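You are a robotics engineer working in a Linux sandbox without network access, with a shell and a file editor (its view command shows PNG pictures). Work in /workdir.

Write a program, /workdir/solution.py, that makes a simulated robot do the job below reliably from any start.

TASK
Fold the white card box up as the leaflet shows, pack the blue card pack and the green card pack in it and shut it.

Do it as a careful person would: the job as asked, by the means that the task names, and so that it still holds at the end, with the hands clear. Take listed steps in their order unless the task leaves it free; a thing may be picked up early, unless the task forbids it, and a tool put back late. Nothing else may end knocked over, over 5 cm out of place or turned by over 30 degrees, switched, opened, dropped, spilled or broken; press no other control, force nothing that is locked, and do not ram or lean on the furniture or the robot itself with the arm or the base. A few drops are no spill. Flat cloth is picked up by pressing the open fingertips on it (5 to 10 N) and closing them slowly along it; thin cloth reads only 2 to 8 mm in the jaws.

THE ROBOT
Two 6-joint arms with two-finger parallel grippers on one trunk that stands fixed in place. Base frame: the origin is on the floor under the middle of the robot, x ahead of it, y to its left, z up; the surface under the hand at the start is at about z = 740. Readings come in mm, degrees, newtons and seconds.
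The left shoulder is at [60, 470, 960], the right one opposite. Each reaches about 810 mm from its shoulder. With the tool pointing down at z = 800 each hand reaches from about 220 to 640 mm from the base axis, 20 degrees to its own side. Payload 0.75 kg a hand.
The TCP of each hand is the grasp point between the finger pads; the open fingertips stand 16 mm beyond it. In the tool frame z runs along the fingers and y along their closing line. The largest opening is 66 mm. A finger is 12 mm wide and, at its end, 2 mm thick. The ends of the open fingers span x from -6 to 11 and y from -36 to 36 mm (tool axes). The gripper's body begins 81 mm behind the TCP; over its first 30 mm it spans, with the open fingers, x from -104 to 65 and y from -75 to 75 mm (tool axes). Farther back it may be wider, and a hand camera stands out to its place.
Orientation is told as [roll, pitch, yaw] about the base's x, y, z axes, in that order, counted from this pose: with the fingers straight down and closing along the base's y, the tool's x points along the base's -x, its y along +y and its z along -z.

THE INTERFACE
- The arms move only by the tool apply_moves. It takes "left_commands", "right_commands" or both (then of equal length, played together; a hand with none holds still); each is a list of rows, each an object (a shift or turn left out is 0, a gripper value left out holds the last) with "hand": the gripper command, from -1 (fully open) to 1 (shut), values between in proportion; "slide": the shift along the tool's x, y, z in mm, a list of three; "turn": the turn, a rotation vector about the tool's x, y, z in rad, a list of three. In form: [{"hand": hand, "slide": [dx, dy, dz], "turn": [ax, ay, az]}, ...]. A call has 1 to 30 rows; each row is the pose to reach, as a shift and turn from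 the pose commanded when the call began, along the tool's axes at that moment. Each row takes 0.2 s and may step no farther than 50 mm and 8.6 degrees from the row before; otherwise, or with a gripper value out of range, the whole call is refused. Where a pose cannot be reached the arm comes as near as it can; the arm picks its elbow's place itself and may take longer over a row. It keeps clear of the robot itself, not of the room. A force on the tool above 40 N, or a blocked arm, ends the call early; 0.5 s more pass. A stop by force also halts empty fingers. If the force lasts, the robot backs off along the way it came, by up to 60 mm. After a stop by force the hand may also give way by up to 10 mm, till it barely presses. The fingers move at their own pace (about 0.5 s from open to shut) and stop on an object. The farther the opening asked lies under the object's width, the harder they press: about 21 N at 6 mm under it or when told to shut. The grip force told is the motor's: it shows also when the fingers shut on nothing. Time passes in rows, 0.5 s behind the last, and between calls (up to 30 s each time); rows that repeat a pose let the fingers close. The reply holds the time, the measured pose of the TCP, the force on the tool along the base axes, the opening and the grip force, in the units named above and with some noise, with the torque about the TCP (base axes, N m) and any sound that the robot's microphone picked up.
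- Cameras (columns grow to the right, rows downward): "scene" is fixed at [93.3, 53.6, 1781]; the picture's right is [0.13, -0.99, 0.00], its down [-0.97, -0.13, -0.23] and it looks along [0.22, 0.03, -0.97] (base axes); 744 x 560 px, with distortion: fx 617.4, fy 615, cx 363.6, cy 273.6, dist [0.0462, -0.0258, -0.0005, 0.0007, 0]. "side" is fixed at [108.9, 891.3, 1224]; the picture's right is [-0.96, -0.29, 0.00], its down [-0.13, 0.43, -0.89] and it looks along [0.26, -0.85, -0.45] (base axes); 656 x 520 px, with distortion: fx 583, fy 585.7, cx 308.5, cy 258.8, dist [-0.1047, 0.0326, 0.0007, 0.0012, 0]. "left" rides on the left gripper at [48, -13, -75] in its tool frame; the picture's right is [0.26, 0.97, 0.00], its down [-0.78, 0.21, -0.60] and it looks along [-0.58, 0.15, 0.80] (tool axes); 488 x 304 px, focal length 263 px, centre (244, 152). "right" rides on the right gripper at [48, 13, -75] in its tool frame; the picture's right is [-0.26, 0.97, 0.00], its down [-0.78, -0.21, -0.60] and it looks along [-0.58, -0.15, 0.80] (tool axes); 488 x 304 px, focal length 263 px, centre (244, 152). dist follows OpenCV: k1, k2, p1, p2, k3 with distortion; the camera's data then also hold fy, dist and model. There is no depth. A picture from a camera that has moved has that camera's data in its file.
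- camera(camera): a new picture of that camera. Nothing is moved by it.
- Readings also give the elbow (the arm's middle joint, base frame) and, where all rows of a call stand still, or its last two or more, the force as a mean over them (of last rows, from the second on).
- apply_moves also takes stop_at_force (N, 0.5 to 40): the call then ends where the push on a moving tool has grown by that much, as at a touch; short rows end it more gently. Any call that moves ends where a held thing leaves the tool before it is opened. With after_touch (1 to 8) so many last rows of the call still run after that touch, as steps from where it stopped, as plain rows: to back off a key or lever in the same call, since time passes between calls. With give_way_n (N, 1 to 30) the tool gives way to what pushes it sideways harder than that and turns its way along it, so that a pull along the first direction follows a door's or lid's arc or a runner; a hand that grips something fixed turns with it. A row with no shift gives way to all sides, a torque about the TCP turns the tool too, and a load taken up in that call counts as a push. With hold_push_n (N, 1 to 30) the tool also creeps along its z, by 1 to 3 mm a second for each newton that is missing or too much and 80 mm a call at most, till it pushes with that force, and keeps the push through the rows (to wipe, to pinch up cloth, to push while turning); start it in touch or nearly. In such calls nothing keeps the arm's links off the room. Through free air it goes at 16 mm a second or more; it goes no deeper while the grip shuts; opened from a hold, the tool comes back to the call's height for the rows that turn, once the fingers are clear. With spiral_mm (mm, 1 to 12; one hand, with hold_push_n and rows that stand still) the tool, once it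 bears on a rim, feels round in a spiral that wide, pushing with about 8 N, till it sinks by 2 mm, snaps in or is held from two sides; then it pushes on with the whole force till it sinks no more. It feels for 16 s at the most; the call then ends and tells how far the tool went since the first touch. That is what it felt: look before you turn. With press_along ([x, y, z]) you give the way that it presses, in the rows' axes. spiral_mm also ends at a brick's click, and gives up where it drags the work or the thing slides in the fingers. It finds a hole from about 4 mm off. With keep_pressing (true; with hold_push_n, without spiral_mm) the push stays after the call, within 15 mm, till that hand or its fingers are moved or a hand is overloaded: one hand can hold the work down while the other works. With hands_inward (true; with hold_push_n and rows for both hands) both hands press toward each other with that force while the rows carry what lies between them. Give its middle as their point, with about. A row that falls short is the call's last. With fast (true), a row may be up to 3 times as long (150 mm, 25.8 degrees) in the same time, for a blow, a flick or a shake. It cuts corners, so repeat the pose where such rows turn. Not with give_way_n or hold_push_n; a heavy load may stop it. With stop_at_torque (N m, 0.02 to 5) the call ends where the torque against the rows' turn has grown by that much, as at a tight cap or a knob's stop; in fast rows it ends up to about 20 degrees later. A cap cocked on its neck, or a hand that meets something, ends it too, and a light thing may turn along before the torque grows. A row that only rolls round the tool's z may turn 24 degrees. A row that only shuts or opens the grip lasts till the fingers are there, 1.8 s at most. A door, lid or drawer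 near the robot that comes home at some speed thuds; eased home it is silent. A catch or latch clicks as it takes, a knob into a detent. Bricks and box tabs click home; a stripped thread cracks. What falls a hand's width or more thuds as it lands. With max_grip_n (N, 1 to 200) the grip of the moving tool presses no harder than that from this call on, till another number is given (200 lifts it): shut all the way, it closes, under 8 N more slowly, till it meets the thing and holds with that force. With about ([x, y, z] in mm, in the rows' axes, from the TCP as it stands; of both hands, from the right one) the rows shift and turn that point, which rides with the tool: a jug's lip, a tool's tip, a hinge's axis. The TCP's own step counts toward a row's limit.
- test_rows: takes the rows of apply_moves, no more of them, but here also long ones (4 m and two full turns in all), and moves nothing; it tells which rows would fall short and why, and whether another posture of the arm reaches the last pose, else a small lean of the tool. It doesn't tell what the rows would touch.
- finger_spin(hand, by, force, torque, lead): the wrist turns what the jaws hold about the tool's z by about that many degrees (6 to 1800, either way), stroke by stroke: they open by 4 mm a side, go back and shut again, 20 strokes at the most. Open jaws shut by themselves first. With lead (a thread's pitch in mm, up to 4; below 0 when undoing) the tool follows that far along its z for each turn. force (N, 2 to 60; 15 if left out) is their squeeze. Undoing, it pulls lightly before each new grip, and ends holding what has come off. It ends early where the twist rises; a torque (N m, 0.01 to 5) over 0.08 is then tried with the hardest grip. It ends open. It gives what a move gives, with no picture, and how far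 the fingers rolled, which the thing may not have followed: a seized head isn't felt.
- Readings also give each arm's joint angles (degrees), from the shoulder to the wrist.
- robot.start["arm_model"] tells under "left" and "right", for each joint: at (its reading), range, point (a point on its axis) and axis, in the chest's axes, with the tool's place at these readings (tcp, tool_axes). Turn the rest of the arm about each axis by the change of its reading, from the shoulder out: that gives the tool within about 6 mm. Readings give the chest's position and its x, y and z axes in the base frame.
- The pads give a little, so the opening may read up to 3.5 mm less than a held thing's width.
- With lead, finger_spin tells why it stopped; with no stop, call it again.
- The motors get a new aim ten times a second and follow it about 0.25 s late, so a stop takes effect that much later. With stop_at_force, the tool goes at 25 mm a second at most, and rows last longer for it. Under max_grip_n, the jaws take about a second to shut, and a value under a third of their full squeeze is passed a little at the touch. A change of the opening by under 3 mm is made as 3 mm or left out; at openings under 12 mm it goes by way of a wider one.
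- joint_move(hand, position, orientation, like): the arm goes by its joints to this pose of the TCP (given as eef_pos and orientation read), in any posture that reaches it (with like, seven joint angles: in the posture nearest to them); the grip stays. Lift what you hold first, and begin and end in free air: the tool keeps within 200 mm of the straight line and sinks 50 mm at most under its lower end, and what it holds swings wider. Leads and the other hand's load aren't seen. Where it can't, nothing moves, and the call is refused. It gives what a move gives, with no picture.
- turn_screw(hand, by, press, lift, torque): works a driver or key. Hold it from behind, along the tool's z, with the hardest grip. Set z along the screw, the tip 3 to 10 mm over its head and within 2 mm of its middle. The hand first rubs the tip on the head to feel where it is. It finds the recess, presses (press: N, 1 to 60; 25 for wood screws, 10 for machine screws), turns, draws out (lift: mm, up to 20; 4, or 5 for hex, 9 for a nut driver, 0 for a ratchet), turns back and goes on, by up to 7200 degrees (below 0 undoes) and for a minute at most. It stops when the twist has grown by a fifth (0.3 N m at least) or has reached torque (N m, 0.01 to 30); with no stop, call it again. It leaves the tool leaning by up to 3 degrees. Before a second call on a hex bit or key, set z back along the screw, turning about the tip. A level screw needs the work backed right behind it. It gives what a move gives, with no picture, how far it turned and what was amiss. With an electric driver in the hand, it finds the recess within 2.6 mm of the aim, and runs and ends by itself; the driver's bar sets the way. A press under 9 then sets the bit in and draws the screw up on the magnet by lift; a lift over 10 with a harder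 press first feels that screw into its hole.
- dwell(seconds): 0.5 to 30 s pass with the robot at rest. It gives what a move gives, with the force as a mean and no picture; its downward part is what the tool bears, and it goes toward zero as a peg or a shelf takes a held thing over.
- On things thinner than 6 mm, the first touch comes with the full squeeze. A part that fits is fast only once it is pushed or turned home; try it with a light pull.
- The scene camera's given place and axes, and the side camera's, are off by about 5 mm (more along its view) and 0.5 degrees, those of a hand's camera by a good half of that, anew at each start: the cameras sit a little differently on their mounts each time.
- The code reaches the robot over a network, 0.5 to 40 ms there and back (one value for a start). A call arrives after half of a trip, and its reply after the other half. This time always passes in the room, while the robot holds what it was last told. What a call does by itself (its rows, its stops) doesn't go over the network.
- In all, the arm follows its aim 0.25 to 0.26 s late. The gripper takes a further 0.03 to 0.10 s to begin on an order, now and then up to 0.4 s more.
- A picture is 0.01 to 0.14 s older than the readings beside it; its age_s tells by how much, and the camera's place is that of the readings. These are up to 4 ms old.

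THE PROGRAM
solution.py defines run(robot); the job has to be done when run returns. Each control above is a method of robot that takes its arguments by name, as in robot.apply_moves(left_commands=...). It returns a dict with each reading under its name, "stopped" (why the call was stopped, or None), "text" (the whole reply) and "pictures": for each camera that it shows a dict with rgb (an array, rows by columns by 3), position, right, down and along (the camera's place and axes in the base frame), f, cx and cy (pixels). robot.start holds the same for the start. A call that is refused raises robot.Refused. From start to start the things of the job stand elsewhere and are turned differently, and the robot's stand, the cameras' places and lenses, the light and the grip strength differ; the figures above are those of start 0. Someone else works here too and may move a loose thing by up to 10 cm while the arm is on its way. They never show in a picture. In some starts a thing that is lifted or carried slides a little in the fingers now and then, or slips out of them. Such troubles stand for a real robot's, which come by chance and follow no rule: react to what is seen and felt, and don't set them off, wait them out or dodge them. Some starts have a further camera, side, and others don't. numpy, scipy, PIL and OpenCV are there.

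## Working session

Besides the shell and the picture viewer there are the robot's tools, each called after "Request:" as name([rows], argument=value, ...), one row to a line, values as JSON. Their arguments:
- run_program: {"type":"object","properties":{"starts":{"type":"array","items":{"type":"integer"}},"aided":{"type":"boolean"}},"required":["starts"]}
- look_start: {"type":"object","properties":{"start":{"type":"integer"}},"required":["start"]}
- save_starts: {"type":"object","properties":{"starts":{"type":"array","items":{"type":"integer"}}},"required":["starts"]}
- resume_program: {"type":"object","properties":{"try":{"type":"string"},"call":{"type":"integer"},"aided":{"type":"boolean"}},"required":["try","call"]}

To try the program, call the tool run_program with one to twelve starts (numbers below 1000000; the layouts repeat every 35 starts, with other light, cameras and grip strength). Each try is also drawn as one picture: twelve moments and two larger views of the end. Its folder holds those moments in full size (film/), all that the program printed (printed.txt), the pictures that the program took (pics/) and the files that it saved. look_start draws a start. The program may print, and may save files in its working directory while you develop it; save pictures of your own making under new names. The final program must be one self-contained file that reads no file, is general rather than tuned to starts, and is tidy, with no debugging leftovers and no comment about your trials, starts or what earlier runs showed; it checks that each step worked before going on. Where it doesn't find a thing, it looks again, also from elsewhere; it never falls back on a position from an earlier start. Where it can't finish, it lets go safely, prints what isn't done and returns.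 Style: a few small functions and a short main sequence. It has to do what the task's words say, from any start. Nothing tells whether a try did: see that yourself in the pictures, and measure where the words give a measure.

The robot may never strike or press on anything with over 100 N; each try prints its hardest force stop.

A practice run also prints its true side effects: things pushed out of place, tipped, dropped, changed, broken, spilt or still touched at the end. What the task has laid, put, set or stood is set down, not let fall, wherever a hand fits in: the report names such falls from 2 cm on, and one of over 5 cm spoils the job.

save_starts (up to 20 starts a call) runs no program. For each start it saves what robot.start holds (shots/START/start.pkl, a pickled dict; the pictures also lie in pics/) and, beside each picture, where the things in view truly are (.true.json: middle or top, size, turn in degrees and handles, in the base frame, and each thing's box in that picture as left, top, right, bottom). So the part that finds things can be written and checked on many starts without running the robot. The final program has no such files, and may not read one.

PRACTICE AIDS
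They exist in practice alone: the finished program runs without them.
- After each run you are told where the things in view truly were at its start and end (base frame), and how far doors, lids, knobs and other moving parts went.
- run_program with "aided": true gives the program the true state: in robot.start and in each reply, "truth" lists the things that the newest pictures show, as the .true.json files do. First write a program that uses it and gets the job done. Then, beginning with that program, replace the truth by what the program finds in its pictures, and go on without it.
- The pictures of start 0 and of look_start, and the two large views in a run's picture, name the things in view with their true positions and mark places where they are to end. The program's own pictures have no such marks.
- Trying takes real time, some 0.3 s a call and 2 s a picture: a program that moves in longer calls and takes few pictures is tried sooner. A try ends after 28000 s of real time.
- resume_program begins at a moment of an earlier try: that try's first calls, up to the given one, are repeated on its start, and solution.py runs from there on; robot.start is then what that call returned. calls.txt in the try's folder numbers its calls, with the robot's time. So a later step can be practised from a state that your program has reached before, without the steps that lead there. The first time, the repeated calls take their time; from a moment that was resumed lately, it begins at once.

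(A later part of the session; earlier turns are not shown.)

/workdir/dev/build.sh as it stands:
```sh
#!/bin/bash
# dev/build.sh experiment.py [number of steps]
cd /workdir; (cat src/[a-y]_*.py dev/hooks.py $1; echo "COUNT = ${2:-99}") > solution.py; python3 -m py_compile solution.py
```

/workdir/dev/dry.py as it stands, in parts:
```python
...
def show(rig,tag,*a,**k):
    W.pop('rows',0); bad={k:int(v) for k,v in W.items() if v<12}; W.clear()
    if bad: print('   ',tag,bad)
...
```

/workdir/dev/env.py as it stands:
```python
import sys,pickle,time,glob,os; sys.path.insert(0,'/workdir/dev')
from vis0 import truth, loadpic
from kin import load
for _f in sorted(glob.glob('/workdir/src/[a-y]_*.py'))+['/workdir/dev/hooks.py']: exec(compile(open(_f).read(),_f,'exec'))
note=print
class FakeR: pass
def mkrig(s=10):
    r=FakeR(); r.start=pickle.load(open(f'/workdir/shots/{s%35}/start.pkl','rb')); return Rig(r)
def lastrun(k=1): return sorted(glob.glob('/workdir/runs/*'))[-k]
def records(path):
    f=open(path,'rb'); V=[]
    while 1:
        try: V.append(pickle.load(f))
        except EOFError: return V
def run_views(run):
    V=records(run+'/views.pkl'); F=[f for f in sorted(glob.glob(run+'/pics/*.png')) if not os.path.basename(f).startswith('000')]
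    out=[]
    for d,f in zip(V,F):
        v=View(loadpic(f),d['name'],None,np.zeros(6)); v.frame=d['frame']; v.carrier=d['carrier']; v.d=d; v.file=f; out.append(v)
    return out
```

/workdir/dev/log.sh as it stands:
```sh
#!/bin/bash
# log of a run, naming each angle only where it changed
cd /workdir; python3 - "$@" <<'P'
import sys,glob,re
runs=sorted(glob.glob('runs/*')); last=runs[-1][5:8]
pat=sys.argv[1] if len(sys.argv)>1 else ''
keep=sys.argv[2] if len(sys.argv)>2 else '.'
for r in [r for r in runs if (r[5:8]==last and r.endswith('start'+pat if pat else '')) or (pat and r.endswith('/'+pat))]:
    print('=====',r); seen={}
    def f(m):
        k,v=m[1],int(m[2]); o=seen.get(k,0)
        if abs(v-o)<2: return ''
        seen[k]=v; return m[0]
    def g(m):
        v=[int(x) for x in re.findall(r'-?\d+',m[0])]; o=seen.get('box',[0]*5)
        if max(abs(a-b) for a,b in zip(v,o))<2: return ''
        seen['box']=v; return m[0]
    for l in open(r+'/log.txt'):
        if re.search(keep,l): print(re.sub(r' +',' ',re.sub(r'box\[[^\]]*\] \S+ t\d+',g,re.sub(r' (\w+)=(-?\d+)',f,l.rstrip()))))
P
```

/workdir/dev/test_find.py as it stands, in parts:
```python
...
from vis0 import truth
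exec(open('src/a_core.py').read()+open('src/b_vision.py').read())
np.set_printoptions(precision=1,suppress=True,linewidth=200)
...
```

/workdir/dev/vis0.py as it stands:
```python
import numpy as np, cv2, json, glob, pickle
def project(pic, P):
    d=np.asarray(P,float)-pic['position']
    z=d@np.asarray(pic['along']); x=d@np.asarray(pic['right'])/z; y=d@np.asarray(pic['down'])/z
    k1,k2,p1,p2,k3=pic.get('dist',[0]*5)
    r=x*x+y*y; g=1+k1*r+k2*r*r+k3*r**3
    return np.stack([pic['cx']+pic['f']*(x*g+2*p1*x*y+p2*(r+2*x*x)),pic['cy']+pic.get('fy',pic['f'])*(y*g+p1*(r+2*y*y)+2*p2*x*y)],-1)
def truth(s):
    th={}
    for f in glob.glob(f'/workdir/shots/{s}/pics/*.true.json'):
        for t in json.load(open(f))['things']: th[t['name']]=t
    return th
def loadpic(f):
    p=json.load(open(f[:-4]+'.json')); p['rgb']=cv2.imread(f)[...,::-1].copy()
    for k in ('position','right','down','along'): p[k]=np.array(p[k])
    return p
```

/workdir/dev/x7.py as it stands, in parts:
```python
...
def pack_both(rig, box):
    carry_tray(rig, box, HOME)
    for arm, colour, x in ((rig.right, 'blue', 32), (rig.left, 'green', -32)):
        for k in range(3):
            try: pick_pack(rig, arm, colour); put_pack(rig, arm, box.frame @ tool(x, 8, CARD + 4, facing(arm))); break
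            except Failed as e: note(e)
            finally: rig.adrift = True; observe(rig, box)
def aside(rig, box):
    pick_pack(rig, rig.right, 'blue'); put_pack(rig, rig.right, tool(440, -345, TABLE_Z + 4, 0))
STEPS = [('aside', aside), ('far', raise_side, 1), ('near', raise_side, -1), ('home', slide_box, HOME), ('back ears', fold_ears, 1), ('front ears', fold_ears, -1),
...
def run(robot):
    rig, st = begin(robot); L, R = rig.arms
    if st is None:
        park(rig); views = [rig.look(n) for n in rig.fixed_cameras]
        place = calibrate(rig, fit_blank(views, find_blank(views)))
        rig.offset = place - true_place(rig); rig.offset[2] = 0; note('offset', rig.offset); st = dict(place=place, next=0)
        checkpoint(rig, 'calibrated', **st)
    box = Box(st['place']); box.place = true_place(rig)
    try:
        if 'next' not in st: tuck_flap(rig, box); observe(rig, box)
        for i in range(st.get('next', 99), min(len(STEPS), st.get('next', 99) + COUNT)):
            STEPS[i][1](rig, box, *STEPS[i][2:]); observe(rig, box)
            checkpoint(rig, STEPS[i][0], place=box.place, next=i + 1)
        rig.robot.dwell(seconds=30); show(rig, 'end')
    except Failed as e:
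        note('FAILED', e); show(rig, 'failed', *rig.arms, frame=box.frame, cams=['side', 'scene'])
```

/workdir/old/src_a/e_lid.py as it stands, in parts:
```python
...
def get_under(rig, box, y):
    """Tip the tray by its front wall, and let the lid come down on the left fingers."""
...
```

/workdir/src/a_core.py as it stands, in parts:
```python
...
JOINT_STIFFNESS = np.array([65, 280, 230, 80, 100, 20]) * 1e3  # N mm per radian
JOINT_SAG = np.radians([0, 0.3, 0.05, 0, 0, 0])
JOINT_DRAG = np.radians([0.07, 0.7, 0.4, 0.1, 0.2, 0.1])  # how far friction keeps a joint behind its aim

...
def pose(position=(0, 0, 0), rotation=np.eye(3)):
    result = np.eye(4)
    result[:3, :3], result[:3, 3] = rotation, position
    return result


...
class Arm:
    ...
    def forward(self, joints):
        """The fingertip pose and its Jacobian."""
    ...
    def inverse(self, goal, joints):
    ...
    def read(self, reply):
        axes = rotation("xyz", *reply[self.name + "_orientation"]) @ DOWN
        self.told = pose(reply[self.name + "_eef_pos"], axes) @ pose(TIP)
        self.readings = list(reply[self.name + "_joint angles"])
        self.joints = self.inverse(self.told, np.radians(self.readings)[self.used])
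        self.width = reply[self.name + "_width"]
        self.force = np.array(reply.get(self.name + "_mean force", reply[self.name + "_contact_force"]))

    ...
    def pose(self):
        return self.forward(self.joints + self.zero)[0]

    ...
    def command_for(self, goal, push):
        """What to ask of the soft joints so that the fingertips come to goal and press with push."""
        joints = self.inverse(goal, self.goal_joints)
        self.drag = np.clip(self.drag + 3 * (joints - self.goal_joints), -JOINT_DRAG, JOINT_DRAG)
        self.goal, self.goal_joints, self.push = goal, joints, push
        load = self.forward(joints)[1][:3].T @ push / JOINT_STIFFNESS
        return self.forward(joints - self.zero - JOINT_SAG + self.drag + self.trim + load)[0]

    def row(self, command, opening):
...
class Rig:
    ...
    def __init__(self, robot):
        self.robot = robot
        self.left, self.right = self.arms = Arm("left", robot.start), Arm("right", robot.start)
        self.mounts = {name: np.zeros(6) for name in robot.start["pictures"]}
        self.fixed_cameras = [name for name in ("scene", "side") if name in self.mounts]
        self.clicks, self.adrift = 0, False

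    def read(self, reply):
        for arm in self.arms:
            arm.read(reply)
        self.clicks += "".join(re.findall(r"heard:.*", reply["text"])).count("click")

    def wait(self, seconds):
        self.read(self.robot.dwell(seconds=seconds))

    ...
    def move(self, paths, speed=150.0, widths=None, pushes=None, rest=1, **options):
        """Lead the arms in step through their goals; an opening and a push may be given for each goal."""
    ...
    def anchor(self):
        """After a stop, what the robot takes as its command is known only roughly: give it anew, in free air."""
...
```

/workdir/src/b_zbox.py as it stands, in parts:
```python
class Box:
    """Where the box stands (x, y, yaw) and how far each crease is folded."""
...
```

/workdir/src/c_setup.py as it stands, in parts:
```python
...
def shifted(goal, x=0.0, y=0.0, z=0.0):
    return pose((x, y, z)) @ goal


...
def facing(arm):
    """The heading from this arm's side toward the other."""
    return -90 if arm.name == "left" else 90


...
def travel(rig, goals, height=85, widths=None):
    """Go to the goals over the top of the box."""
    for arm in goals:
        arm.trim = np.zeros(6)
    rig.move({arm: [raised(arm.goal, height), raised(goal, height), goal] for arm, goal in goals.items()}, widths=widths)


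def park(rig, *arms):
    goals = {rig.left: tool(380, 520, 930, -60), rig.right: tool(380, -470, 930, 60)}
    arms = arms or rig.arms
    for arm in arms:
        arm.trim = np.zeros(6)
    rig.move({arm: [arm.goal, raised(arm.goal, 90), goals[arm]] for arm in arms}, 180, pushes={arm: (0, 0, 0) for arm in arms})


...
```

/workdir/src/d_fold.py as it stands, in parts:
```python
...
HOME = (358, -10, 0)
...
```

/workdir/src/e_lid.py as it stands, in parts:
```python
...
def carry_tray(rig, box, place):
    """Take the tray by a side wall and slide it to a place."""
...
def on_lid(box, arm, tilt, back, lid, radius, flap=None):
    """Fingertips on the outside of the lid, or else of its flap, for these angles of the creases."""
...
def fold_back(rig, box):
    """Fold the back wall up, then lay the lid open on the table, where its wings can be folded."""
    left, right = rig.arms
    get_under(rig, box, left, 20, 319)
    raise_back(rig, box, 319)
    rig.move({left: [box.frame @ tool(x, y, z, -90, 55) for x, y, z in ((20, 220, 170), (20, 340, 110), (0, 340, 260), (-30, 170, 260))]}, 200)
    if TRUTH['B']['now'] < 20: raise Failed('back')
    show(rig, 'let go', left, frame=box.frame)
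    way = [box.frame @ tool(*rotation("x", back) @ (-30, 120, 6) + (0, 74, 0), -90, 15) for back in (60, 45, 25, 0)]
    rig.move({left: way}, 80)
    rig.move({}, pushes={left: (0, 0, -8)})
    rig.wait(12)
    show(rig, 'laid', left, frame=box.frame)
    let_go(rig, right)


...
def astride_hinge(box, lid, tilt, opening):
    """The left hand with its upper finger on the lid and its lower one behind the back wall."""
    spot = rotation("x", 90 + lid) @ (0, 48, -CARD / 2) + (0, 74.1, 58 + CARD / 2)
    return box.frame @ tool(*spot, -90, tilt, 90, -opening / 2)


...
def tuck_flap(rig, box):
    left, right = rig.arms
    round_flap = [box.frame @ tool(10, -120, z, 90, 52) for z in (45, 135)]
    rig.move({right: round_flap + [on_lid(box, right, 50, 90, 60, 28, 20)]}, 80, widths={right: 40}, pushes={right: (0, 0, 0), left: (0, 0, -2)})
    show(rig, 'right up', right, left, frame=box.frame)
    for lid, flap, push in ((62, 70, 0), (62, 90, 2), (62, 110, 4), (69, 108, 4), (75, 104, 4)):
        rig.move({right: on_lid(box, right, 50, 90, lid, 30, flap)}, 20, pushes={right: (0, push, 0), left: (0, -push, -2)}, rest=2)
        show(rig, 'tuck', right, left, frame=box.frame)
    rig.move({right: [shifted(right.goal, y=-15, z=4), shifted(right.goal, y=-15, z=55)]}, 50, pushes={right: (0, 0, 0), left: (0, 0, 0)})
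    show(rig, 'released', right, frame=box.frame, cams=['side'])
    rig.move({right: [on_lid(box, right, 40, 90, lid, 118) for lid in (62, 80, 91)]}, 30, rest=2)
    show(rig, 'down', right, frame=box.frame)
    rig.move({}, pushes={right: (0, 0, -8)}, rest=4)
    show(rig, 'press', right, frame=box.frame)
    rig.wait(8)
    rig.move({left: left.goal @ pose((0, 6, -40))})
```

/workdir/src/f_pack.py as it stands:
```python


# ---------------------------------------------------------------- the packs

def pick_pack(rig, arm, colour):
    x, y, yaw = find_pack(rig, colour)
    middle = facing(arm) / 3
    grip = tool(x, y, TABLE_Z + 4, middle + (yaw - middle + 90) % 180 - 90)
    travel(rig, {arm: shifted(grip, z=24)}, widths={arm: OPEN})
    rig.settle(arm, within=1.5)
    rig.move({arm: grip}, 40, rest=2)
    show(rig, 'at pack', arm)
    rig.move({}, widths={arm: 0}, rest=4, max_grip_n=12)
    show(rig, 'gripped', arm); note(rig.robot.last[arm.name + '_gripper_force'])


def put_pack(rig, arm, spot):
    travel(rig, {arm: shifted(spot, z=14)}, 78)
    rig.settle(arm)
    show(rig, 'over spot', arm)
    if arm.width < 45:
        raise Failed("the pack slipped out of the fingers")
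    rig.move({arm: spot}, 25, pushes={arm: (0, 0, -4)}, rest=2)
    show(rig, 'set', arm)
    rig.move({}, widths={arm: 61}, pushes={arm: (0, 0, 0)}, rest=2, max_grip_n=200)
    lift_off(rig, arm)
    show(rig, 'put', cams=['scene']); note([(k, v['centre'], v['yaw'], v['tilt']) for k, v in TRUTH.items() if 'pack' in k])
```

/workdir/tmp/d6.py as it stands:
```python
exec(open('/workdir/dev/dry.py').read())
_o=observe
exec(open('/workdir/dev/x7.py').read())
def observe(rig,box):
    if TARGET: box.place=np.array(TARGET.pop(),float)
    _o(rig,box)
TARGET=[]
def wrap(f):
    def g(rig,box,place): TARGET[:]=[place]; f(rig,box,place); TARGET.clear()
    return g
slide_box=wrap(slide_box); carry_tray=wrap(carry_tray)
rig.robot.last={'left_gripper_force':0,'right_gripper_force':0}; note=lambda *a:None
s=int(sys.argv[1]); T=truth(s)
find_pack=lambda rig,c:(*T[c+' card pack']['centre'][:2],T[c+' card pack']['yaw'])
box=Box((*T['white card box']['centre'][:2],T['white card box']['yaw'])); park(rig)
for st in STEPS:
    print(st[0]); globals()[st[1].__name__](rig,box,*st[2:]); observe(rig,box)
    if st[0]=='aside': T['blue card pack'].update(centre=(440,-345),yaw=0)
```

Request:
run_program(starts=[0,10], aided=true)

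```text
start 0: the program ran to its end; ended at 222 s after 93 calls; force stops 0; side effects: none; picture: runs/046_start0/film.png
truly, at the start (base frame, mm): white card box middle [316.0, 9.0, 741.0], turned -10.0 degrees; blue card pack middle [341.0, -277.0, 748.0], turned 79.0 degrees; white card box inside top [316.0, 11.0, 743.0], turned -10.0 degrees; green card pack middle [415.0, 431.0, 748.0], turned -54.0 degrees; white card box wall top middle [293.0, -125.0, 741.0], turned to -0.0 degrees (shut 90.0, open 0.0); white card box front wall middle [298.0, -93.0, 741.0], turned to -0.0 degrees (shut 90.0, open 0.0); white card box inner wall middle [288.0, -156.0, 741.0], turned to -0.0 degrees (shut 90.0, open 0.0); white card box right front ear middle [413.0, -109.0, 741.0], turned to -0.0 degrees (shut 90.0, open 0.0); white card box lid middle [349.0, 208.0, 741.0], turned to -0.0 degrees (shut 90.0, open 0.0); white card box right side middle [430.0, -10.0, 741.0], turned to -0.0 degrees (shut 90.0, open 0.0); white card box back wall middle [333.0, 111.0, 741.0], turned to -0.0 degrees (shut 90.0, open 0.0); white card box left front ear middle [185.0, -70.0, 741.0], turned to -0.0 degrees (shut 90.0, open 0.0); white card box right lid wing middle [452.0, 194.0, 741.0], turned to 0.0 degrees (shut 90.0, open 0.0); white card box lid flap middle [365.0, 300.0, 741.0], turned to 0.0 degrees (shut 90.0, open 0.0); white card box left lid wing middle [247.0, 228.0, 741.0], turned to 0.0 degrees (shut 90.0, open 0.0); white card box right back ear middle [446.0, 89.0, 741.0], turned to 0.0 degrees (shut 90.0, open 0.0)
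truly, at the end (base frame, mm): white card box middle [316.0, 9.0, 741.0], turned -10.0 degrees; blue card pack middle [341.0, -277.0, 748.0], turned 79.0 degrees; white card box inside top [316.0, 11.0, 743.0], turned -10.0 degrees; green card pack middle [478.0, 507.0, 748.0], turned -62.0 degrees; white card box front wall middle [298.0, -93.0, 741.0], turned to -0.0 degrees (shut 90.0, open 0.0); white card box right side middle [430.0, -10.0, 741.0], turned to -0.0 degrees (shut 90.0, open 0.0); white card box wall top middle [293.0, -125.0, 741.0], turned to -0.0 degrees (shut 90.0, open 0.0); white card box back wall middle [333.0, 111.0, 741.0], turned to -0.0 degrees (shut 90.0, open 0.0); white card box left side middle [202.0, 29.0, 741.0], turned to -0.0 degrees (shut 90.0, open 0.0); white card box right front ear middle [413.0, -109.0, 741.0], turned to -0.0 degrees (shut 90.0, open 0.0); white card box lid flap middle [365.0, 300.0, 741.0], turned to 0.0 degrees (shut 90.0, open 0.0); white card box left front ear middle [185.0, -70.0, 741.0], turned to -0.0 degrees (shut 90.0, open 0.0); white card box inner wall middle [288.0, -156.0, 741.0], turned to -0.0 degrees (shut 90.0, open 0.0); white card box right back ear middle [446.0, 89.0, 741.0], turned to 0.0 degrees (shut 90.0, open 0.0); white card box left back ear middle [218.0, 127.0, 741.0], turned to 0.0 degrees (shut 90.0, open 0.0); white card box left lid wing middle [247.0, 228.0, 741.0], turned to 0.0 degrees (shut 90.0, open 0.0)
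truly, parts that move: white card box wall top turns from 90 (shut) to 0 (open) degrees: -0 at the start, -0 to -0 on the way, -0 at the end; white card box front wall turns from 90 (shut) to 0 (open) degrees: -0 at the start, -0 to -0 on the way, -0 at the end; white card box inner wall turns from 90 (shut) to 0 (open) degrees: -0 at the start, -0 to -0 on the way, -0 at the end; white card box right front ear turns from 90 (shut) to 0 (open) degrees: -0 at the start, -0 to -0 on the way, -0 at the end; white card box lid turns from 90 (shut) to 0 (open) degrees: -0 at the start, -0 to -0 on the way, -0 at the end; white card box right side turns from 90 (shut) to 0 (open) degrees: -0 at the start, -0 to -0 on the way, -0 at the end; white card box back wall turns from 90 (shut) to 0 (open) degrees: -0 at the start, -0 to -0 on the way, -0 at the end; white card box left front ear turns from 90 (shut) to 0 (open) degrees: -0 at the start, -0 to -0 on the way, -0 at the end

start 10: the program ran to its end; ended at 221 s after 93 calls; force stops 0; side effects: none; picture: runs/046_start10/film.png
truly, at the start (base frame, mm): white card box middle [325.0, 65.0, 741.0], turned -7.0 degrees; blue card pack middle [506.0, -212.0, 748.0], turned 19.0 degrees; white card box inside top [325.0, 67.0, 743.0], turned -7.0 degrees; green card pack middle [441.0, 472.0, 748.0], turned 21.0 degrees; white card box right lid wing middle [454.0, 256.0, 741.0], turned to 0.0 degrees (shut 90.0, open 0.0); white card box lid flap middle [362.0, 358.0, 741.0], turned to 0.0 degrees (shut 90.0, open 0.0); white card box lid middle [350.0, 265.0, 741.0], turned to -0.0 degrees (shut 90.0, open 0.0); white card box right back ear middle [452.0, 151.0, 741.0], turned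 to 0.0 degrees (shut 90.0, open 0.0); white card box front wall middle [312.0, -37.0, 741.0], turned to -0.0 degrees (shut 90.0, open 0.0); white card box wall top middle [308.0, -69.0, 741.0], turned to -0.0 degrees (shut 90.0, open 0.0); white card box inner wall middle [305.0, -101.0, 741.0], turned to -0.0 degrees (shut 90.0, open 0.0); white card box left front ear middle [198.0, -20.0, 741.0], turned to -0.0 degrees (shut 90.0, open 0.0); white card box back wall middle [338.0, 168.0, 741.0], turned to -0.0 degrees (shut 90.0, open 0.0); white card box left lid wing middle [248.0, 281.0, 741.0], turned to 0.0 degrees (shut 90.0, open 0.0); white card box left side middle [211.0, 80.0, 741.0], turned to -0.0 degrees (shut 90.0, open 0.0); white card box right front ear middle [427.0, -48.0, 741.0], turned to -0.0 degrees (shut 90.0, open 0.0)
truly, at the end (base frame, mm): white card box middle [325.0, 65.0, 741.0], turned -7.0 degrees; blue card pack middle [506.0, -212.0, 748.0], turned 19.0 degrees; white card box inside top [325.0, 67.0, 743.0], turned -7.0 degrees; green card pack middle [441.0, 472.0, 748.0], turned 21.0 degrees; white card box front wall middle [312.0, -37.0, 741.0], turned to -0.0 degrees (shut 90.0, open 0.0); white card box wall top middle [308.0, -69.0, 741.0], turned to -0.0 degrees (shut 90.0, open 0.0); white card box inner wall middle [305.0, -101.0, 741.0], turned to -0.0 degrees (shut 90.0, open 0.0); white card box right front ear middle [427.0, -48.0, 741.0], turned to -0.0 degrees (shut 90.0, open 0.0); white card box lid flap middle [362.0, 358.0, 741.0], turned to 0.0 degrees (shut 90.0, open 0.0); white card box right side middle [440.0, 51.0, 741.0], turned to -0.0 degrees (shut 90.0, open 0.0); white card box left front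 ear middle [198.0, -20.0, 741.0], turned to -0.0 degrees (shut 90.0, open 0.0); white card box lid middle [350.0, 265.0, 741.0], turned to -0.0 degrees (shut 90.0, open 0.0); white card box left side middle [211.0, 80.0, 741.0], turned to -0.0 degrees (shut 90.0, open 0.0); white card box left lid wing middle [248.0, 281.0, 741.0], turned to 0.0 degrees (shut 90.0, open 0.0); white card box back wall middle [338.0, 168.0, 741.0], turned to -0.0 degrees (shut 90.0, open 0.0); white card box right back ear middle [452.0, 151.0, 741.0], turned to 0.0 degrees (shut 90.0, open 0.0)
truly, parts that move: white card box right lid wing turns from 90 (shut) to 0 (open) degrees: 0 at the start, 0 to 0 on the way, 0 at the end; white card box lid flap turns from 90 (shut) to 0 (open) degrees: 0 at the start, 0 to 0 on the way, 0 at the end; white card box lid turns from 90 (shut) to 0 (open) degrees: -0 at the start, -0 to -0 on the way, -0 at the end; white card box right back ear turns from 90 (shut) to 0 (open) degrees: 0 at the start, 0 to 0 on the way, 0 at the end; white card box front wall turns from 90 (shut) to 0 (open) degrees: -0 at the start, -0 to -0 on the way, -0 at the end; white card box wall top turns from 90 (shut) to 0 (open) degrees: -0 at the start, -0 to -0 on the way, -0 at the end; white card box inner wall turns from 90 (shut) to 0 (open) degrees: -0 at the start, -0 to -0 on the way, -0 at the end; white card box left front ear turns from 90 (shut) to 0 (open) degrees: -0 at the start, -0 to -0 on the way, -0 at the end
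```

```bash
cd /workdir && cat > tmp/t.py <<'P'
exec(open('dev/env.py').read())
np.set_printoptions(precision=2)
for s in (0,10):
    rig=mkrig(s); D=records(f'runs/046_start{s}/trace.pkl')[1:]
    for arm in rig.arms:
        Y=[];S=[];G=[];E=[]
        for d in D:
            x=d[arm.name]; qc=arm.inverse(x['command'],x['joints'])
            Y.append(np.degrees(x['joints']-qc)); S.append(x['drag']/JOINT_DRAG); E.append((x['pose']-x['goal'])[:3,3])
            f,J=arm.forward(x['joints']); r=f[:3,:3]@(0,0,-140)
            G.append(-(J[:3].T+np.cross(J[3:].T,r))[:,2]/100)
        Y,S,G,E=map(np.array,(Y,S,G,E))
        print(s,arm.name,'err mean',E.mean(0),'sd',E.std(0))
        for j in range(6):
            o=''
            for cols in ([np.ones(len(Y)),-S[:,j]],[G[:,j],-S[:,j]],[np.ones(len(Y)),G[:,j],-S[:,j]],[np.ones(len(Y)),G[:,j],-S[:,j],-S[:,j]*abs(G[:,j])]):
                A=np.array(cols).T; c=np.linalg.lstsq(A,Y[:,j],rcond=1e-6)[0]; o+='  | %s sd %.2f'%(c,(Y[:,j]-A@c).std())
            print('  ',j,'G %.1f+-%.1f'%(G[:,j].mean(),G[:,j].std()),o)
P
python3 tmp/t.py
```

```text
0 left err mean [-2.75  2.01 -5.47] sd [0.78 1.61 3.53]
   0 G 0.0+-0.0   | [-0.01  0.12] sd 0.11  | [0.   0.12] sd 0.11  | [-0.01  0.    0.12] sd 0.11  | [-0.01  0.    0.12  0.  ] sd 0.11
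   1 G 3.7+-1.0   | [0.79 0.58] sd 0.30  | [0.22 0.63] sd 0.17  | [-0.23  0.27  0.64] sd 0.16  | [-0.25  0.28  0.16  0.13] sd 0.12
   2 G 2.1+-0.5   | [0.35 0.34] sd 0.16  | [0.16 0.32] sd 0.15  | [0.17 0.09 0.33] sd 0.15  | [ 0.17  0.09  0.34 -0.  ] sd 0.15
   3 G -0.2+-0.1   | [-0.19  0.15] sd 0.22  | [0.95 0.14] sd 0.23  | [-0.12  0.37  0.15] sd 0.22  | [-0.11  0.41  0.13  0.13] sd 0.22
   4 G -0.1+-0.2   | [-0.01  0.1 ] sd 0.18  | [0.31 0.1 ] sd 0.16  | [0.03 0.37 0.11] sd 0.16  | [0.02 0.33 0.07 0.23] sd 0.15
   5 G 0.0+-0.0   | [0.01 0.15] sd 0.27  | [-11.21   0.18] sd 0.26  | [  0.02 -12.03   0.18] sd 0.26  | [  0.02 -12.2    0.18   0.49] sd 0.26
0 right err mean [-2.81 -2.28 -6.59] sd [0.75 1.74 3.59]
   0 G 0.0+-0.0   | [-0.01  0.11] sd 0.10  | [0.   0.11] sd 0.10  | [-0.01  0.    0.11] sd 0.10  | [-0.01  0.    0.11  0.  ] sd 0.10
   1 G 3.8+-0.9   | [0.92 0.65] sd 0.27  | [0.24 0.68] sd 0.19  | [0.11 0.21 0.68] sd 0.19  | [-0.01  0.25  0.1   0.15] sd 0.13
   2 G 2.1+-0.6   | [0.36 0.46] sd 0.17  | [0.17 0.46] sd 0.15  | [0.06 0.15 0.46] sd 0.15  | [ 0.05  0.15  0.48 -0.01] sd 0.15
   3 G -0.2+-0.1   | [-0.11  0.15] sd 0.29  | [0.55 0.15] sd 0.29  | [-0.07  0.24  0.15] sd 0.29  | [-0.07  0.26  0.12  0.24] sd 0.29
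   4 G -0.2+-0.3   | [-0.04  0.22] sd 0.17  | [0.23 0.21] sd 0.16  | [0.   0.23 0.21] sd 0.16  | [0.   0.22 0.2  0.05] sd 0.16
   5 G 0.0+-0.0   | [0.02 0.23] sd 0.38  | [18.54  0.2 ] sd 0.36  | [ 0.03 18.59  0.2 ] sd 0.36  | [ 0.03  9.34  0.13 20.23] sd 0.35
10 left err mean [-2.69  1.95 -5.59] sd [0.83 1.81 3.67]
   0 G 0.0+-0.0   | [-0.01  0.13] sd 0.14  | [0.   0.13] sd 0.14  | [-0.01  0.    0.13] sd 0.14  | [-0.01  0.    0.13  0.  ] sd 0.14
   1 G 3.7+-1.0   | [0.79 0.58] sd 0.34  | [0.21 0.62] sd 0.25  | [-0.1   0.24  0.62] sd 0.25  | [-0.13  0.26 -0.12  0.2 ] sd 0.17
   2 G 2.1+-0.5   | [0.35 0.43] sd 0.24  | [0.17 0.41] sd 0.22  | [-0.14  0.23  0.4 ] sd 0.22  | [-0.11  0.22  0.3   0.05] sd 0.22
   3 G -0.2+-0.1   | [-0.14  0.09] sd 0.30  | [0.83 0.09] sd 0.29  | [-0.02  0.75  0.09] sd 0.29  | [-0.02  0.73  0.1  -0.07] sd 0.29
   4 G -0.1+-0.2   | [-0.04  0.19] sd 0.24  | [0.38 0.2 ] sd 0.22  | [0.01 0.4  0.2 ] sd 0.22  | [0.01 0.39 0.19 0.03] sd 0.22
   5 G 0.0+-0.0   | [0.03 0.08] sd 0.35  | [0.44 0.08] sd 0.35  | [ 0.03 -0.5   0.08] sd 0.35  | [ 0.02 -4.28  0.05 10.79] sd 0.35
10 right err mean [-2.62 -2.33 -6.56] sd [1.07 1.79 3.61]
   0 G 0.0+-0.0   | [-0.02  0.09] sd 0.15  | [0.   0.09] sd 0.15  | [-0.02  0.    0.09] sd 0.15  | [-0.02  0.    0.09  0.  ] sd 0.15
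   1 G 3.8+-0.9   | [0.91 0.66] sd 0.29  | [0.23 0.68] sd 0.24  | [0.23 0.18 0.67] sd 0.23  | [0.1  0.22 0.01 0.18] sd 0.18
   2 G 2.1+-0.6   | [0.35 0.4 ] sd 0.32  | [0.18 0.39] sd 0.27  | [-0.26  0.3   0.39] sd 0.27  | [-0.2   0.27  0.17  0.1 ] sd 0.26
   3 G -0.2+-0.1   | [-0.17  0.1 ] sd 0.26  | [0.88 0.1 ] sd 0.26  | [-0.1   0.43  0.1 ] sd 0.26  | [-0.1   0.42  0.1  -0.02] sd 0.26
   4 G -0.2+-0.3   | [-0.08  0.22] sd 0.25  | [0.28 0.22] sd 0.24  | [-0.04  0.23  0.22] sd 0.24  | [-0.03  0.25  0.24 -0.09] sd 0.24
   5 G 0.0+-0.0   | [0.12 0.19] sd 0.44  | [35.32  0.14] sd 0.38  | [ 0.11 34.95  0.13] sd 0.37  | [ 0.12 19.56  0.02 33.11] sd 0.34
```

```bash
cd /workdir && cat > tmp/t.py <<'P'
exec(open('dev/env.py').read())
np.set_printoptions(precision=2)
R=[]
for s in (0,10):
    rig=mkrig(s); D=records(f'runs/046_start{s}/trace.pkl')[1:]
    for arm in rig.arms:
        for d in D:
            x=d[arm.name]; qc=arm.inverse(x['command'],x['joints'])
            f,J=arm.forward(x['joints']); r=f[:3,:3]@(0,0,-140)
            R.append((x['joints']-qc,x['drag']/JOINT_DRAG,-(J[:3].T+np.cross(J[3:].T,r))[:,2]/100,-J[2]/100,J))
Y,S,G,G0,J=map(np.array,zip(*R))
for name,g in (('hand',G),('tip',G0)):
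  for scale in (0,1):
    def res(p):
        dr=np.radians(p[6:])*S; 
        if scale: dr[:,1]*=g[:,1]/4
        e=Y-np.radians(p[:6])*g+dr
        return np.einsum('nij,nj->ni',J,e)*[1,1,1,50,50,50]
    p=least_squares(lambda p:np.r_[res(p).ravel(),p],np.zeros(12)).x
    r=res(p); print(name,scale,p,'sd',r.std(0),'big',r[0::2].std(0)[:3],'small',r[1::2].std(0)[:3],'mean',r.mean(0)[:3])
P
python3 tmp/t.py
```

```text
hand 0 [0.   0.23 0.17 0.78 0.48 0.08 0.1  0.69 0.36 0.11 0.18 0.17] sd [0.78 0.76 1.17 0.14 0.23 0.19] big [0.85 0.83 1.15] small [0.71 0.67 1.13] mean [-0.05 -0.04  0.07]
hand 1 [0.   0.24 0.17 0.62 0.44 0.1  0.1  0.66 0.37 0.09 0.14 0.14] sd [0.72 0.72 0.78 0.12 0.21 0.19] big [0.8  0.79 0.8 ] small [0.63 0.64 0.74] mean [ 0.   -0.05  0.09]
tip 0 [0.   0.21 0.14 0.34 0.12 0.07 0.1  0.69 0.36 0.09 0.16 0.17] sd [0.86 0.81 1.31 0.15 0.24 0.2 ] big [0.93 0.9  1.32] small [0.79 0.71 1.26] mean [-0.16 -0.05 -0.05]
tip 1 [0.   0.22 0.14 0.28 0.11 0.09 0.1  0.6  0.36 0.07 0.13 0.15] sd [0.8  0.77 0.98 0.13 0.22 0.2 ] big [0.86 0.84 0.93] small [0.72 0.68 1.02] mean [-0.09 -0.06 -0.03]
```

```bash
cd /workdir && python3 - <<'P'
import re
p='src/a_core.py'; s=open(p).read()
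s=s.replace("JOINT_SAG = np.radians([0, 0.3, 0.05, 0, 0, 0])","JOINT_SAG = np.radians([0, 0.24, 0.17, 0.62, 0.44, 0]) / 100  # for each mm of the hand's lever")
s=s.replace("[0.07, 0.7, 0.4, 0.1, 0.2, 0.1]","[0.1, 0.66, 0.37, 0.1, 0.14, 0.14]")
s=s.replace("""        load = self.forward(joints)[1][:3].T @ push / JOINT_STIFFNESS
        return self.forward(joints - self.zero - JOINT_SAG + self.drag + self.trim + load)[0]
""","""        jacobian = self.forward(joints)[1]
        levers = np.cross(jacobian[3:].T, 140 * goal[:3, 2])[:, 2] - jacobian[2]
        lag = jacobian[:3].T @ push / JOINT_STIFFNESS - JOINT_SAG * levers + self.drag * (1, levers[1] / 400, 1, 1, 1, 1)
        return self.forward(joints - self.zero + lag + self.trim)[0]
""")
s=s.replace("self.clicks, self.adrift = 0, False","self.clicks, self.adrift = 0, True")
open(p,'w').write(s)
p='src/f_pack.py'; s=open(p).read()
s=s.replace("def put_pack(rig, arm, spot):\n    travel(rig, {arm: shifted(spot, z=14)}, 78)","def put_pack(rig, arm, spot, height):\n    travel(rig, {arm: shifted(spot, z=14)}, height)")
open(p,'w').write(s)
p='dev/x7.py'; s=open(p).read()
s=s.replace("facing(arm))); break","facing(arm)), 85 if x > 0 else 120); break").replace("finally: rig.adrift = True; observe","finally: observe").replace("TABLE_Z + 4, 0))","TABLE_Z + 4, 0), 25)")
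s=s.replace("park(rig); views","park(rig); rig.anchor(); views").replace("    box = Box(st['place'])","    if 'next' in st and not getattr(rig, 'clean', 0): rig.adrift = rig.clean = True; park(rig); rig.anchor()\n    box = Box(st['place'])")
open(p,'w').write(s)
p='src/e_lid.py'; s=open(p).read()
s=s.replace("    left, right = rig.arms\n    get_under(rig, box, left, 20, 271)","    left, right = rig.arms\n    carry_tray(rig, box, HOME)\n    get_under(rig, box, left, 20, 271)")
open(p,'w').write(s)
P
python3 tmp/d6.py 10 2>&1 | tail -50; dev/build.sh dev/x7.py
```

```text
aside
far
near
    held {'Lwrist': 10}
    .. {'Lwrist': 10}
    parked {'Lwrist': 10}
home
back ears
    ear {'Lwrist': 11}
    ear {'Lwrist': 11}
front ears
    ear {'hands': 10, 'Rwrist': 8}
    ear {'Rwrist': 9, 'hands': 11}
front
    lifted {'Rtable': 11}
    under {'Rtable': 11}
    parked {'step': 8}
roll
    seated {'Rjump': 9, 'hands': 11}
square
    ear {'Lwrist': 11}
    ear {'Lwrist': 11}
back
    lifted {'Ltable': 11}
    under {'Ltable': 11}
far wing
    beside {'Lleaf': 9}
    held {'hands': 10}
    .. {'hands': 11}
near wing
    held {'hands': 10}
    .. {'hands': 11}
flap
    lifted {'Ltable': 11}
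    under {'Ltable': 11}
    held {'Ltable': 11}
    flap {'Ltable': 7}
    parked {'step': 11}
pack
    parked {'step': 8}
    over spot {'Rlimit': 10}
    set {'Rlimit': 9}
    put {'Rlimit': 9}
shut
    lifted {'Ltable': 11}
    under {'Ltable': 11}
    over {'step': 11, 'Ltable': 11}
    parked {'step': 11}
```

Request:
resume_program(try="045_start0", call=334, aided=true)

```text
start 0: the program ran to its end; ended at 1036 s after 76 calls; force stops 0; side effects: none; picture: runs/047_start0/film.png
truly, at the start (base frame, mm): white card box middle [316.0, 9.0, 741.0], turned -10.0 degrees; blue card pack middle [341.0, -277.0, 748.0], turned 79.0 degrees; white card box inside top [316.0, 11.0, 743.0], turned -10.0 degrees; green card pack middle [415.0, 431.0, 748.0], turned -54.0 degrees; white card box wall top middle [293.0, -125.0, 741.0], turned to -0.0 degrees (shut 90.0, open 0.0); white card box front wall middle [298.0, -93.0, 741.0], turned to -0.0 degrees (shut 90.0, open 0.0); white card box inner wall middle [288.0, -156.0, 741.0], turned to -0.0 degrees (shut 90.0, open 0.0); white card box right front ear middle [413.0, -109.0, 741.0], turned to -0.0 degrees (shut 90.0, open 0.0); white card box lid middle [349.0, 208.0, 741.0], turned to -0.0 degrees (shut 90.0, open 0.0); white card box right side middle [430.0, -10.0, 741.0], turned to -0.0 degrees (shut 90.0, open 0.0); white card box back wall middle [333.0, 111.0, 741.0], turned to -0.0 degrees (shut 90.0, open 0.0); white card box left front ear middle [185.0, -70.0, 741.0], turned to -0.0 degrees (shut 90.0, open 0.0); white card box right lid wing middle [452.0, 194.0, 741.0], turned to 0.0 degrees (shut 90.0, open 0.0); white card box lid flap middle [365.0, 300.0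, 741.0], turned to 0.0 degrees (shut 90.0, open 0.0); white card box left lid wing middle [247.0, 228.0, 741.0], turned to 0.0 degrees (shut 90.0, open 0.0); white card box right back ear middle [446.0, 89.0, 741.0], turned to 0.0 degrees (shut 90.0, open 0.0)
truly, at the end (base frame, mm): white card box middle [356.0, -17.0, 741.0], turned 2.0 degrees; blue card pack middle [396.0, -10.0, 751.0], turned 92.0 degrees; white card box inside top [356.0, -15.0, 743.0], turned 2.0 degrees; green card pack middle [325.0, -13.0, 751.0], turned -88.0 degrees; corner carton middle [660.0, -455.0, 762.0], turned -94.0 degrees; wax tin middle [660.0, -350.0, 767.0], turned -79.0 degrees; staple carton middle [660.0, -240.0, 762.0], turned -103.0 degrees; white card box wall top middle [359.0, -88.0, 799.0], turned to 94.2 degrees (shut 90.0, open 0.0); chalk tub middle [740.0, 530.0, 777.0], turned -96.0 degrees; white card box front wall middle [359.0, -91.0, 771.0], turned to 89.5 degrees (shut 90.0, open 0.0); paste tub middle [760.0, -450.0, 777.0], turned -82.0 degrees; white card box inner wall middle [359.0, -84.0, 770.0], turned to 85.1 degrees (shut 90.0, open 0.0); leaflet middle [614.0, 183.0, 873.0], turned -92.0 degrees; white card box lid middle [352.0, 104.0, 853.0], turned to 35.8 degrees (shut 90.0, open 0.0); eyelet carton middle [760.0, -340.0, 762.0], turned -88.0 degrees; white card box lid flap middle [352.0, 90.0, 932.0], turned to 71.4 degrees (shut 90.0, open 0.0)
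truly, parts that move: white card box wall top turns from 90 (shut) to 0 (open) degrees: -0 at the start, -0 to 94.4 on the way, 94.2 at the end; white card box front wall turns from 90 (shut) to 0 (open) degrees: -0 at the start, -0 to 89.9 on the way, 89.5 at the end; white card box inner wall turns from 90 (shut) to 0 (open) degrees: -0 at the start, -0 to 88.1 on the way, 85.1 at the end; white card box right front ear turns from 90 (shut) to 0 (open) degrees: -0 at the start, -0 to -0 on the way, -0 at the end; white card box lid turns from 90 (shut) to 0 (open) degrees: -0 at the start, -2.2 to 65 on the way, 35.8 at the end; white card box right side turns from 90 (shut) to 0 (open) degrees: -0 at the start, -0 to 90.7 on the way, 89.7 at the end; white card box back wall turns from 90 (shut) to 0 (open) degrees: -0 at the start, -0.1 to 90.5 on the way, 68.2 at the end; white card box left front ear turns from 90 (shut) to 0 (open) degrees: -0 at the start, -0 to 89.6 on the way, 89.6 at the end
```

```bash
cd /workdir && dev/log.sh
```

```text
===== runs/047_start0
resumed /workdir/runs/045_start0/cp_856.7_368.9_378.1.pkl 0.30000000000001137
339 side taken R[85.2 -9.6 31.7] e[-1.2 0.4 -0.3] F[0 0 3] w2 | box[ 353 -187 741] -7 t0 SF=90 SN=91 eFB=90 eNB=94 F=90 rim=94 in=85 B=8 wF=90
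344 observe | box[352 -5 741] 1 t0 wN=88 flap=67
347 at pack R[ 423.8 -438.2 4.2] e[-0.5 0.3 0.2] F[1 0 1] w66 | 
348 gripped R[ 423.4 -438.2 3.8] e[-0.9 0.3 -0.2] F[1 0 3] w55 | 
12.8
351 over spot R[389.3 -4.1 19.9] e[ 1.1 -1.1 -0.8] F[ 1 -1 -3] w55 | 
352 set R[388.8 -2.4 10.7] e[0.6 0.6 4. ] F[-1 -2 13] w55 | 
355 put | box[354 -5 741] 1 t0
[('blue card pack', [384.0, 0.0, 751.0], 91.0, 0), ('green card pack', [415.0, 431.0, 748.0], -54.0, 0)]
358 observe | 
361 at pack L[416.5 425. 3.8] e[-2.8 0.6 -0.2] F[-1 0 1] w66 | 
362 gripped L[417.9 424.8 3.1] e[-1.4 0.3 -0.9] F[0 0 2] w55 | 
10.5
363 over spot L[325. -4.5 20.8] e[-1.2 -0.3 0.1] F[0 0 1] w55 | 
364 set L[324.3 -2. 4. ] e[-1.9 2.2 -2.7] F[-3 4 7] w55 | 
367 put | box[349 -4 741] 1 t0
[('blue card pack', [388.0, 0.0, 751.0], 91.0, 0), ('green card pack', [318.0, -2.0, 751.0], -88.0, 0)]
370 observe | 
373 observe | 
CHECKPOINT pack call 374 t 921.9
376 side taken R[86. -9.7 30.7] e[-0.4 0.3 -1.3] F[0 0 2] w2 | 
379 lifted R[ 72.1 -10.1 75. ] e[-0.7 -0.1 -3.6] F[ 4 4 -4] w2 | box[345 -4 764] 2 t15 eNF=90
381 under L[ 20.6 256.1 9.3] e[ 0.6 -0.9 0.3] F[-1 1 2] w24 R[ 85.3 -11.1 30.6] e[-1.1 -1.1 -1.4] F[-4 -4 19] w2 | box[347 -6 741] 2 t0 B=10
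385 over L[ 20.3 218.5 102.4] e[ 0.3 0.2 -0.3] F[ 0 1 -2] w24 | B=36 lid=3
386 over L[ 20.4 119.9 170. ] e[0.4 1. 1.6] F[-1 1 -1] w24 | B=71 lid=7
387 over L[ 20.9 68.9 173.2] e[0.9 0.7 0.4] F[-2 2 1] w24 | B=87
388 spun L[ 1.2 84.3 99.6] e[1.2 1. 0.9] F[1 1 2] w20 | 
389 lid L[-0.1 73. 81.1] e[-0.1 -1. 0.2] F[ 0 3 -1] w59 R[ 0.2 -78.6 28. ] e[ 0.2 0.4 -0. ] F[-2 -4 1] w66 | box[347 -4 741] 1 t0 B=90 lid=25
390 lid L[-0.1 53.2 64.3] e[-0.1 -1.5 0.6] F[-1 4 3] w59 R[ 0.2 -78.6 28. ] e[ 0.2 0.4 -0. ] F[-2 -4 2] w66 | eFB=92 lid=61
392 lid over L[-0.1 53.2 64.2] e[-0.1 -1.5 0.5] F[-1 4 2] w59 | 
CHECKPOINT lid over call 393 t 968.7
394 right up R[ 19.7 -71.8 136.4] e[-0.3 0.7 0.2] F[-3 -2 1] w40 L[-0.1 52.7 64. ] e[-0.1 -1.9 0.3] F[-2 1 2] w59 | 
395 tuck R[ 19.3 -71. 107.5] e[-0.7 1. 1.2] F[1 0 2] w40 L[-0.1 52.7 63.9] e[-0.1 -1.9 0.2] F[-1 1 1] w59 | 
396 tuck R[ 19.7 -64.2 99.6] e[-0.3 0.2 0.5] F[-2 -5 2] w40 L[-0.1 53.5 63.1] e[-0.1 -1.2 -0.6] F[-1 3 2] w59 | eFB=90 lid=63 flap=87
397 tuck R[ 20. -54.8 95.3] e[0. 0.1 0.4] F[-2 -6 1] w40 L[-0.4 53.4 62.8] e[-0.4 -1.2 -0.9] F[-1 5 3] w59 | lid=65 flap=112
398 tuck R[ 17.9 -54.9 80.8] e[-2.1 4.4 1.8] F[ 1 -2 2] w40 L[-0.5 53.4 62.9] e[-0.5 -1.2 -0.8] F[-1 4 2] w59 | flap=114
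399 tuck R[ 15.4 -56.7 67. ] e[-4.6 6. 1.9] F[ 1 -1 1] w40 L[-0.6 53.1 63. ] e[-0.6 -1.5 -0.7] F[-1 3 1] w59 | 
401 released R[ 24. -86.9 111.6] e[ 4.3 -9.1 -8.5] F[ 0 -5 -5] w40 | box[351 -7 741] 2 t0 lid=53 flap=56
402 down R[ 23.4 -46.7 62. ] e[ 3.4 -2.8 -0.3] F[ 1 -1 2] w40 | box[357 -17 741] 2 t0 eNB=89 B=83 lid=59 flap=116
403 press R[ 19.2 -50.7 51.9] e[ -0.8 -6.7 -10.4] F[ 1 -1 1] w40 | flap=107
408 observe | lid=36 flap=71
CHECKPOINT shut call 409 t 1005.5
410 end | 
```

```bash
cd /workdir && python3 - <<'P'
p='src/e_lid.py'; s=open(p).read()
i=s.index("    for lid, flap, push in ((62, 70, 0)")
s=s[:i]+'''    for lid, flap, radius, push in ((62, 70, 30, 0), (62, 90, 28, 2), (63, 110, 26, 4), (70, 107, 22, 4), (78, 102, 18, 4)):
        rig.move({right: on_lid(box, right, 52, 90, lid, radius, flap), left: astride_hinge(box, lid, 41, 59)}, 20,
                 pushes={right: (0, push, 0), left: (0, -push, -5)}, rest=2)
        show(rig, 'tuck', right, left, frame=box.frame)
    rig.move({right: [shifted(right.goal, y=-20, z=4), shifted(right.goal, y=-20, z=45)]}, 50, pushes={right: (0, 0, 0), left: (0, 0, -5)})
    show(rig, 'released', right, frame=box.frame, cams=['side'])
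    rig.move({right: [on_lid(box, right, 45, 90, lid, 120) for lid in (64, 80, 90)]}, 30, rest=2)
    show(rig, 'down', right, frame=box.frame)
    rig.move({}, pushes={right: (0, 0, -8), left: (0, 0, 0)}, rest=4)
    show(rig, 'press', right, frame=box.frame)
    rig.move({left: left.goal @ pose((0, 6, -40))})
    rig.wait(10)
    show(rig, 'pressed', right, frame=box.frame)
'''
open(p,'w').write(s)
P
python3 tmp/d6.py 10 2>&1 | sed -n '/^shut/,$p'; dev/build.sh dev/x7.py
```

```text
shut
    lifted {'Ltable': 11}
    under {'Ltable': 11}
    over {'step': 11, 'Ltable': 11}
```

Request:
resume_program(try="047_start0", call=393, aided=true)

```text
start 0: the program ran to its end; ended at 1043 s after 16 calls; force stops 0; side effects: none; picture: runs/048_start0/film.png
truly, at the start (base frame, mm): white card box middle [316.0, 9.0, 741.0], turned -10.0 degrees; blue card pack middle [341.0, -277.0, 748.0], turned 79.0 degrees; white card box inside top [316.0, 11.0, 743.0], turned -10.0 degrees; green card pack middle [415.0, 431.0, 748.0], turned -54.0 degrees; white card box wall top middle [293.0, -125.0, 741.0], turned to -0.0 degrees (shut 90.0, open 0.0); white card box front wall middle [298.0, -93.0, 741.0], turned to -0.0 degrees (shut 90.0, open 0.0); white card box inner wall middle [288.0, -156.0, 741.0], turned to -0.0 degrees (shut 90.0, open 0.0); white card box right front ear middle [413.0, -109.0, 741.0], turned to -0.0 degrees (shut 90.0, open 0.0); white card box lid middle [349.0, 208.0, 741.0], turned to -0.0 degrees (shut 90.0, open 0.0); white card box right side middle [430.0, -10.0, 741.0], turned to -0.0 degrees (shut 90.0, open 0.0); white card box back wall middle [333.0, 111.0, 741.0], turned to -0.0 degrees (shut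 90.0, open 0.0); white card box left front ear middle [185.0, -70.0, 741.0], turned to -0.0 degrees (shut 90.0, open 0.0); white card box right lid wing middle [452.0, 194.0, 741.0], turned to 0.0 degrees (shut 90.0, open 0.0); white card box lid flap middle [365.0, 300.0, 741.0], turned to 0.0 degrees (shut 90.0, open 0.0); white card box left lid wing middle [247.0, 228.0, 741.0], turned to 0.0 degrees (shut 90.0, open 0.0); white card box right back ear middle [446.0, 89.0, 741.0], turned to 0.0 degrees (shut 90.0, open 0.0)
truly, at the end (base frame, mm): green card pack middle [284.0, 1.0, 751.0], turned -92.0 degrees; corner carton middle [660.0, -455.0, 762.0], turned -94.0 degrees; wax tin middle [660.0, -350.0, 767.0], turned -79.0 degrees; staple carton middle [660.0, -240.0, 762.0], turned -103.0 degrees; chalk tub middle [740.0, 530.0, 777.0], turned -96.0 degrees; white card box wall top middle [301.0, -82.0, 800.0], turned to 89.2 degrees (shut 90.0, open 0.0); paste tub middle [760.0, -450.0, 777.0], turned -82.0 degrees; white card box front wall middle [301.0, -86.0, 771.0], turned to 89.5 degrees (shut 90.0, open 0.0); white card box inner wall middle [301.0, -78.0, 771.0], turned to 90.1 degrees (shut 90.0, open 0.0); white card box lid flap middle [301.0, -74.0, 773.0], turned to 86.8 degrees (shut 90.0, open 0.0); leaflet middle [614.0, 183.0, 873.0], turned -92.0 degrees; eyelet carton middle [760.0, -340.0, 762.0], turned -88.0 degrees
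truly, parts that move: white card box wall top turns from 90 (shut) to 0 (open) degrees: -0 at the start, -0 to 94.3 on the way, 89.2 at the end; white card box front wall turns from 90 (shut) to 0 (open) degrees: -0 at the start, -0 to 90.4 on the way, 89.5 at the end; white card box inner wall turns from 90 (shut) to 0 (open) degrees: -0 at the start, -0 to 90.1 on the way, 90.1 at the end; white card box right front ear turns from 90 (shut) to 0 (open) degrees: -0 at the start, -0 to -0 on the way, -0 at the end; white card box lid turns from 90 (shut) to 0 (open) degrees: -0 at the start, -1.9 to 94.3 on the way, 93.5 at the end; white card box right side turns from 90 (shut) to 0 (open) degrees: -0 at the start, -0 to 89.9 on the way, 89.7 at the end; white card box back wall turns from 90 (shut) to 0 (open) degrees: -0 at the start, -0 to 90.5 on the way, 89.3 at the end; white card box left front ear turns from 90 (shut) to 0 (open) degrees: -0 at the start, -0 to -0 on the way, -0 at the end
```

```bash
cd /workdir && dev/log.sh
```

```text
===== runs/048_start0
resumed /workdir/runs/047_start0/cp_968.7_342.3_365.5.pkl 10.399999999999977
394 right up R[ 19.5 -73. 128.8] e[-0.5 -0.6 -7.3] F[-2 -2 0] w40 L[42.4 52.2 67.8] e[-2.7 -2.6 4.1] F[0 0 3] w59 | box[304 -5 741] 1 t0 SF=89 SN=90 eFB=91 eNB=93 F=90 rim=89 in=90 B=90 lid=58 wF=89 wN=88 flap=67
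395 tuck R[ 19.9 -71.6 100.1] e[-0.1 0.5 -6.2] F[0 0 2] w40 L[-2. 58.4 60.7] e[-2. 3.8 -3. ] F[ 3 -2 -2] w59 | box[297 -7 741] 3 t0 lid=62 flap=77
396 tuck R[ 19.1 -63.2 94.2] e[-0.9 0.3 -6.7] F[-2 -4 2] w40 L[-4.1 57.2 62.2] e[-4.1 2.6 -1.5] F[ 2 -1 -1] w59 | flap=96
397 tuck R[ 18.8 -53.3 89.6] e[-1.2 1.7 -7. ] F[-2 -5 1] w40 L[-4.1 57. 62.3] e[-4.1 2.8 -0.7] F[1 3 1] w59 | flap=117
398 tuck R[ 16.2 -56.4 78.8] e[-3.8 3.3 -5.9] F[ 1 -2 1] w40 L[-3.7 52.6 58.7] e[-3.7 0.9 1. ] F[-2 6 4] w59 | lid=66 flap=120
399 tuck R[ 15.8 -60.3 63.9] e[-4.2 3.5 -6.2] F[ 1 -1 1] w40 L[-3.1 49.1 53.6] e[-3.1 -0.6 2.3] F[-2 7 7] w60 | box[298 -9 741] 3 t0 lid=73 flap=118
401 released R[ 19.3 -84.4 107.2] e[-0.3 -0.5 -7.9] F[ 0 0 -1] w40 | box[298 -11 741] 3 t0 B=88 lid=77 flap=97
402 down R[ 18.9 -44.8 59.1] e[-1.1 1.1 -5.2] F[0 0 3] w40 | eNB=90 lid=94 flap=86
403 press R[ 19. -45.8 58.2] e[-1. 0.1 -6.1] F[ 1 1 13] w40 | 
405 pressed R[ 19. -45.8 58.2] e[-1. 0.1 -6.1] F[ 0 0 14] w40 | 
408 observe | 
409 end |
```

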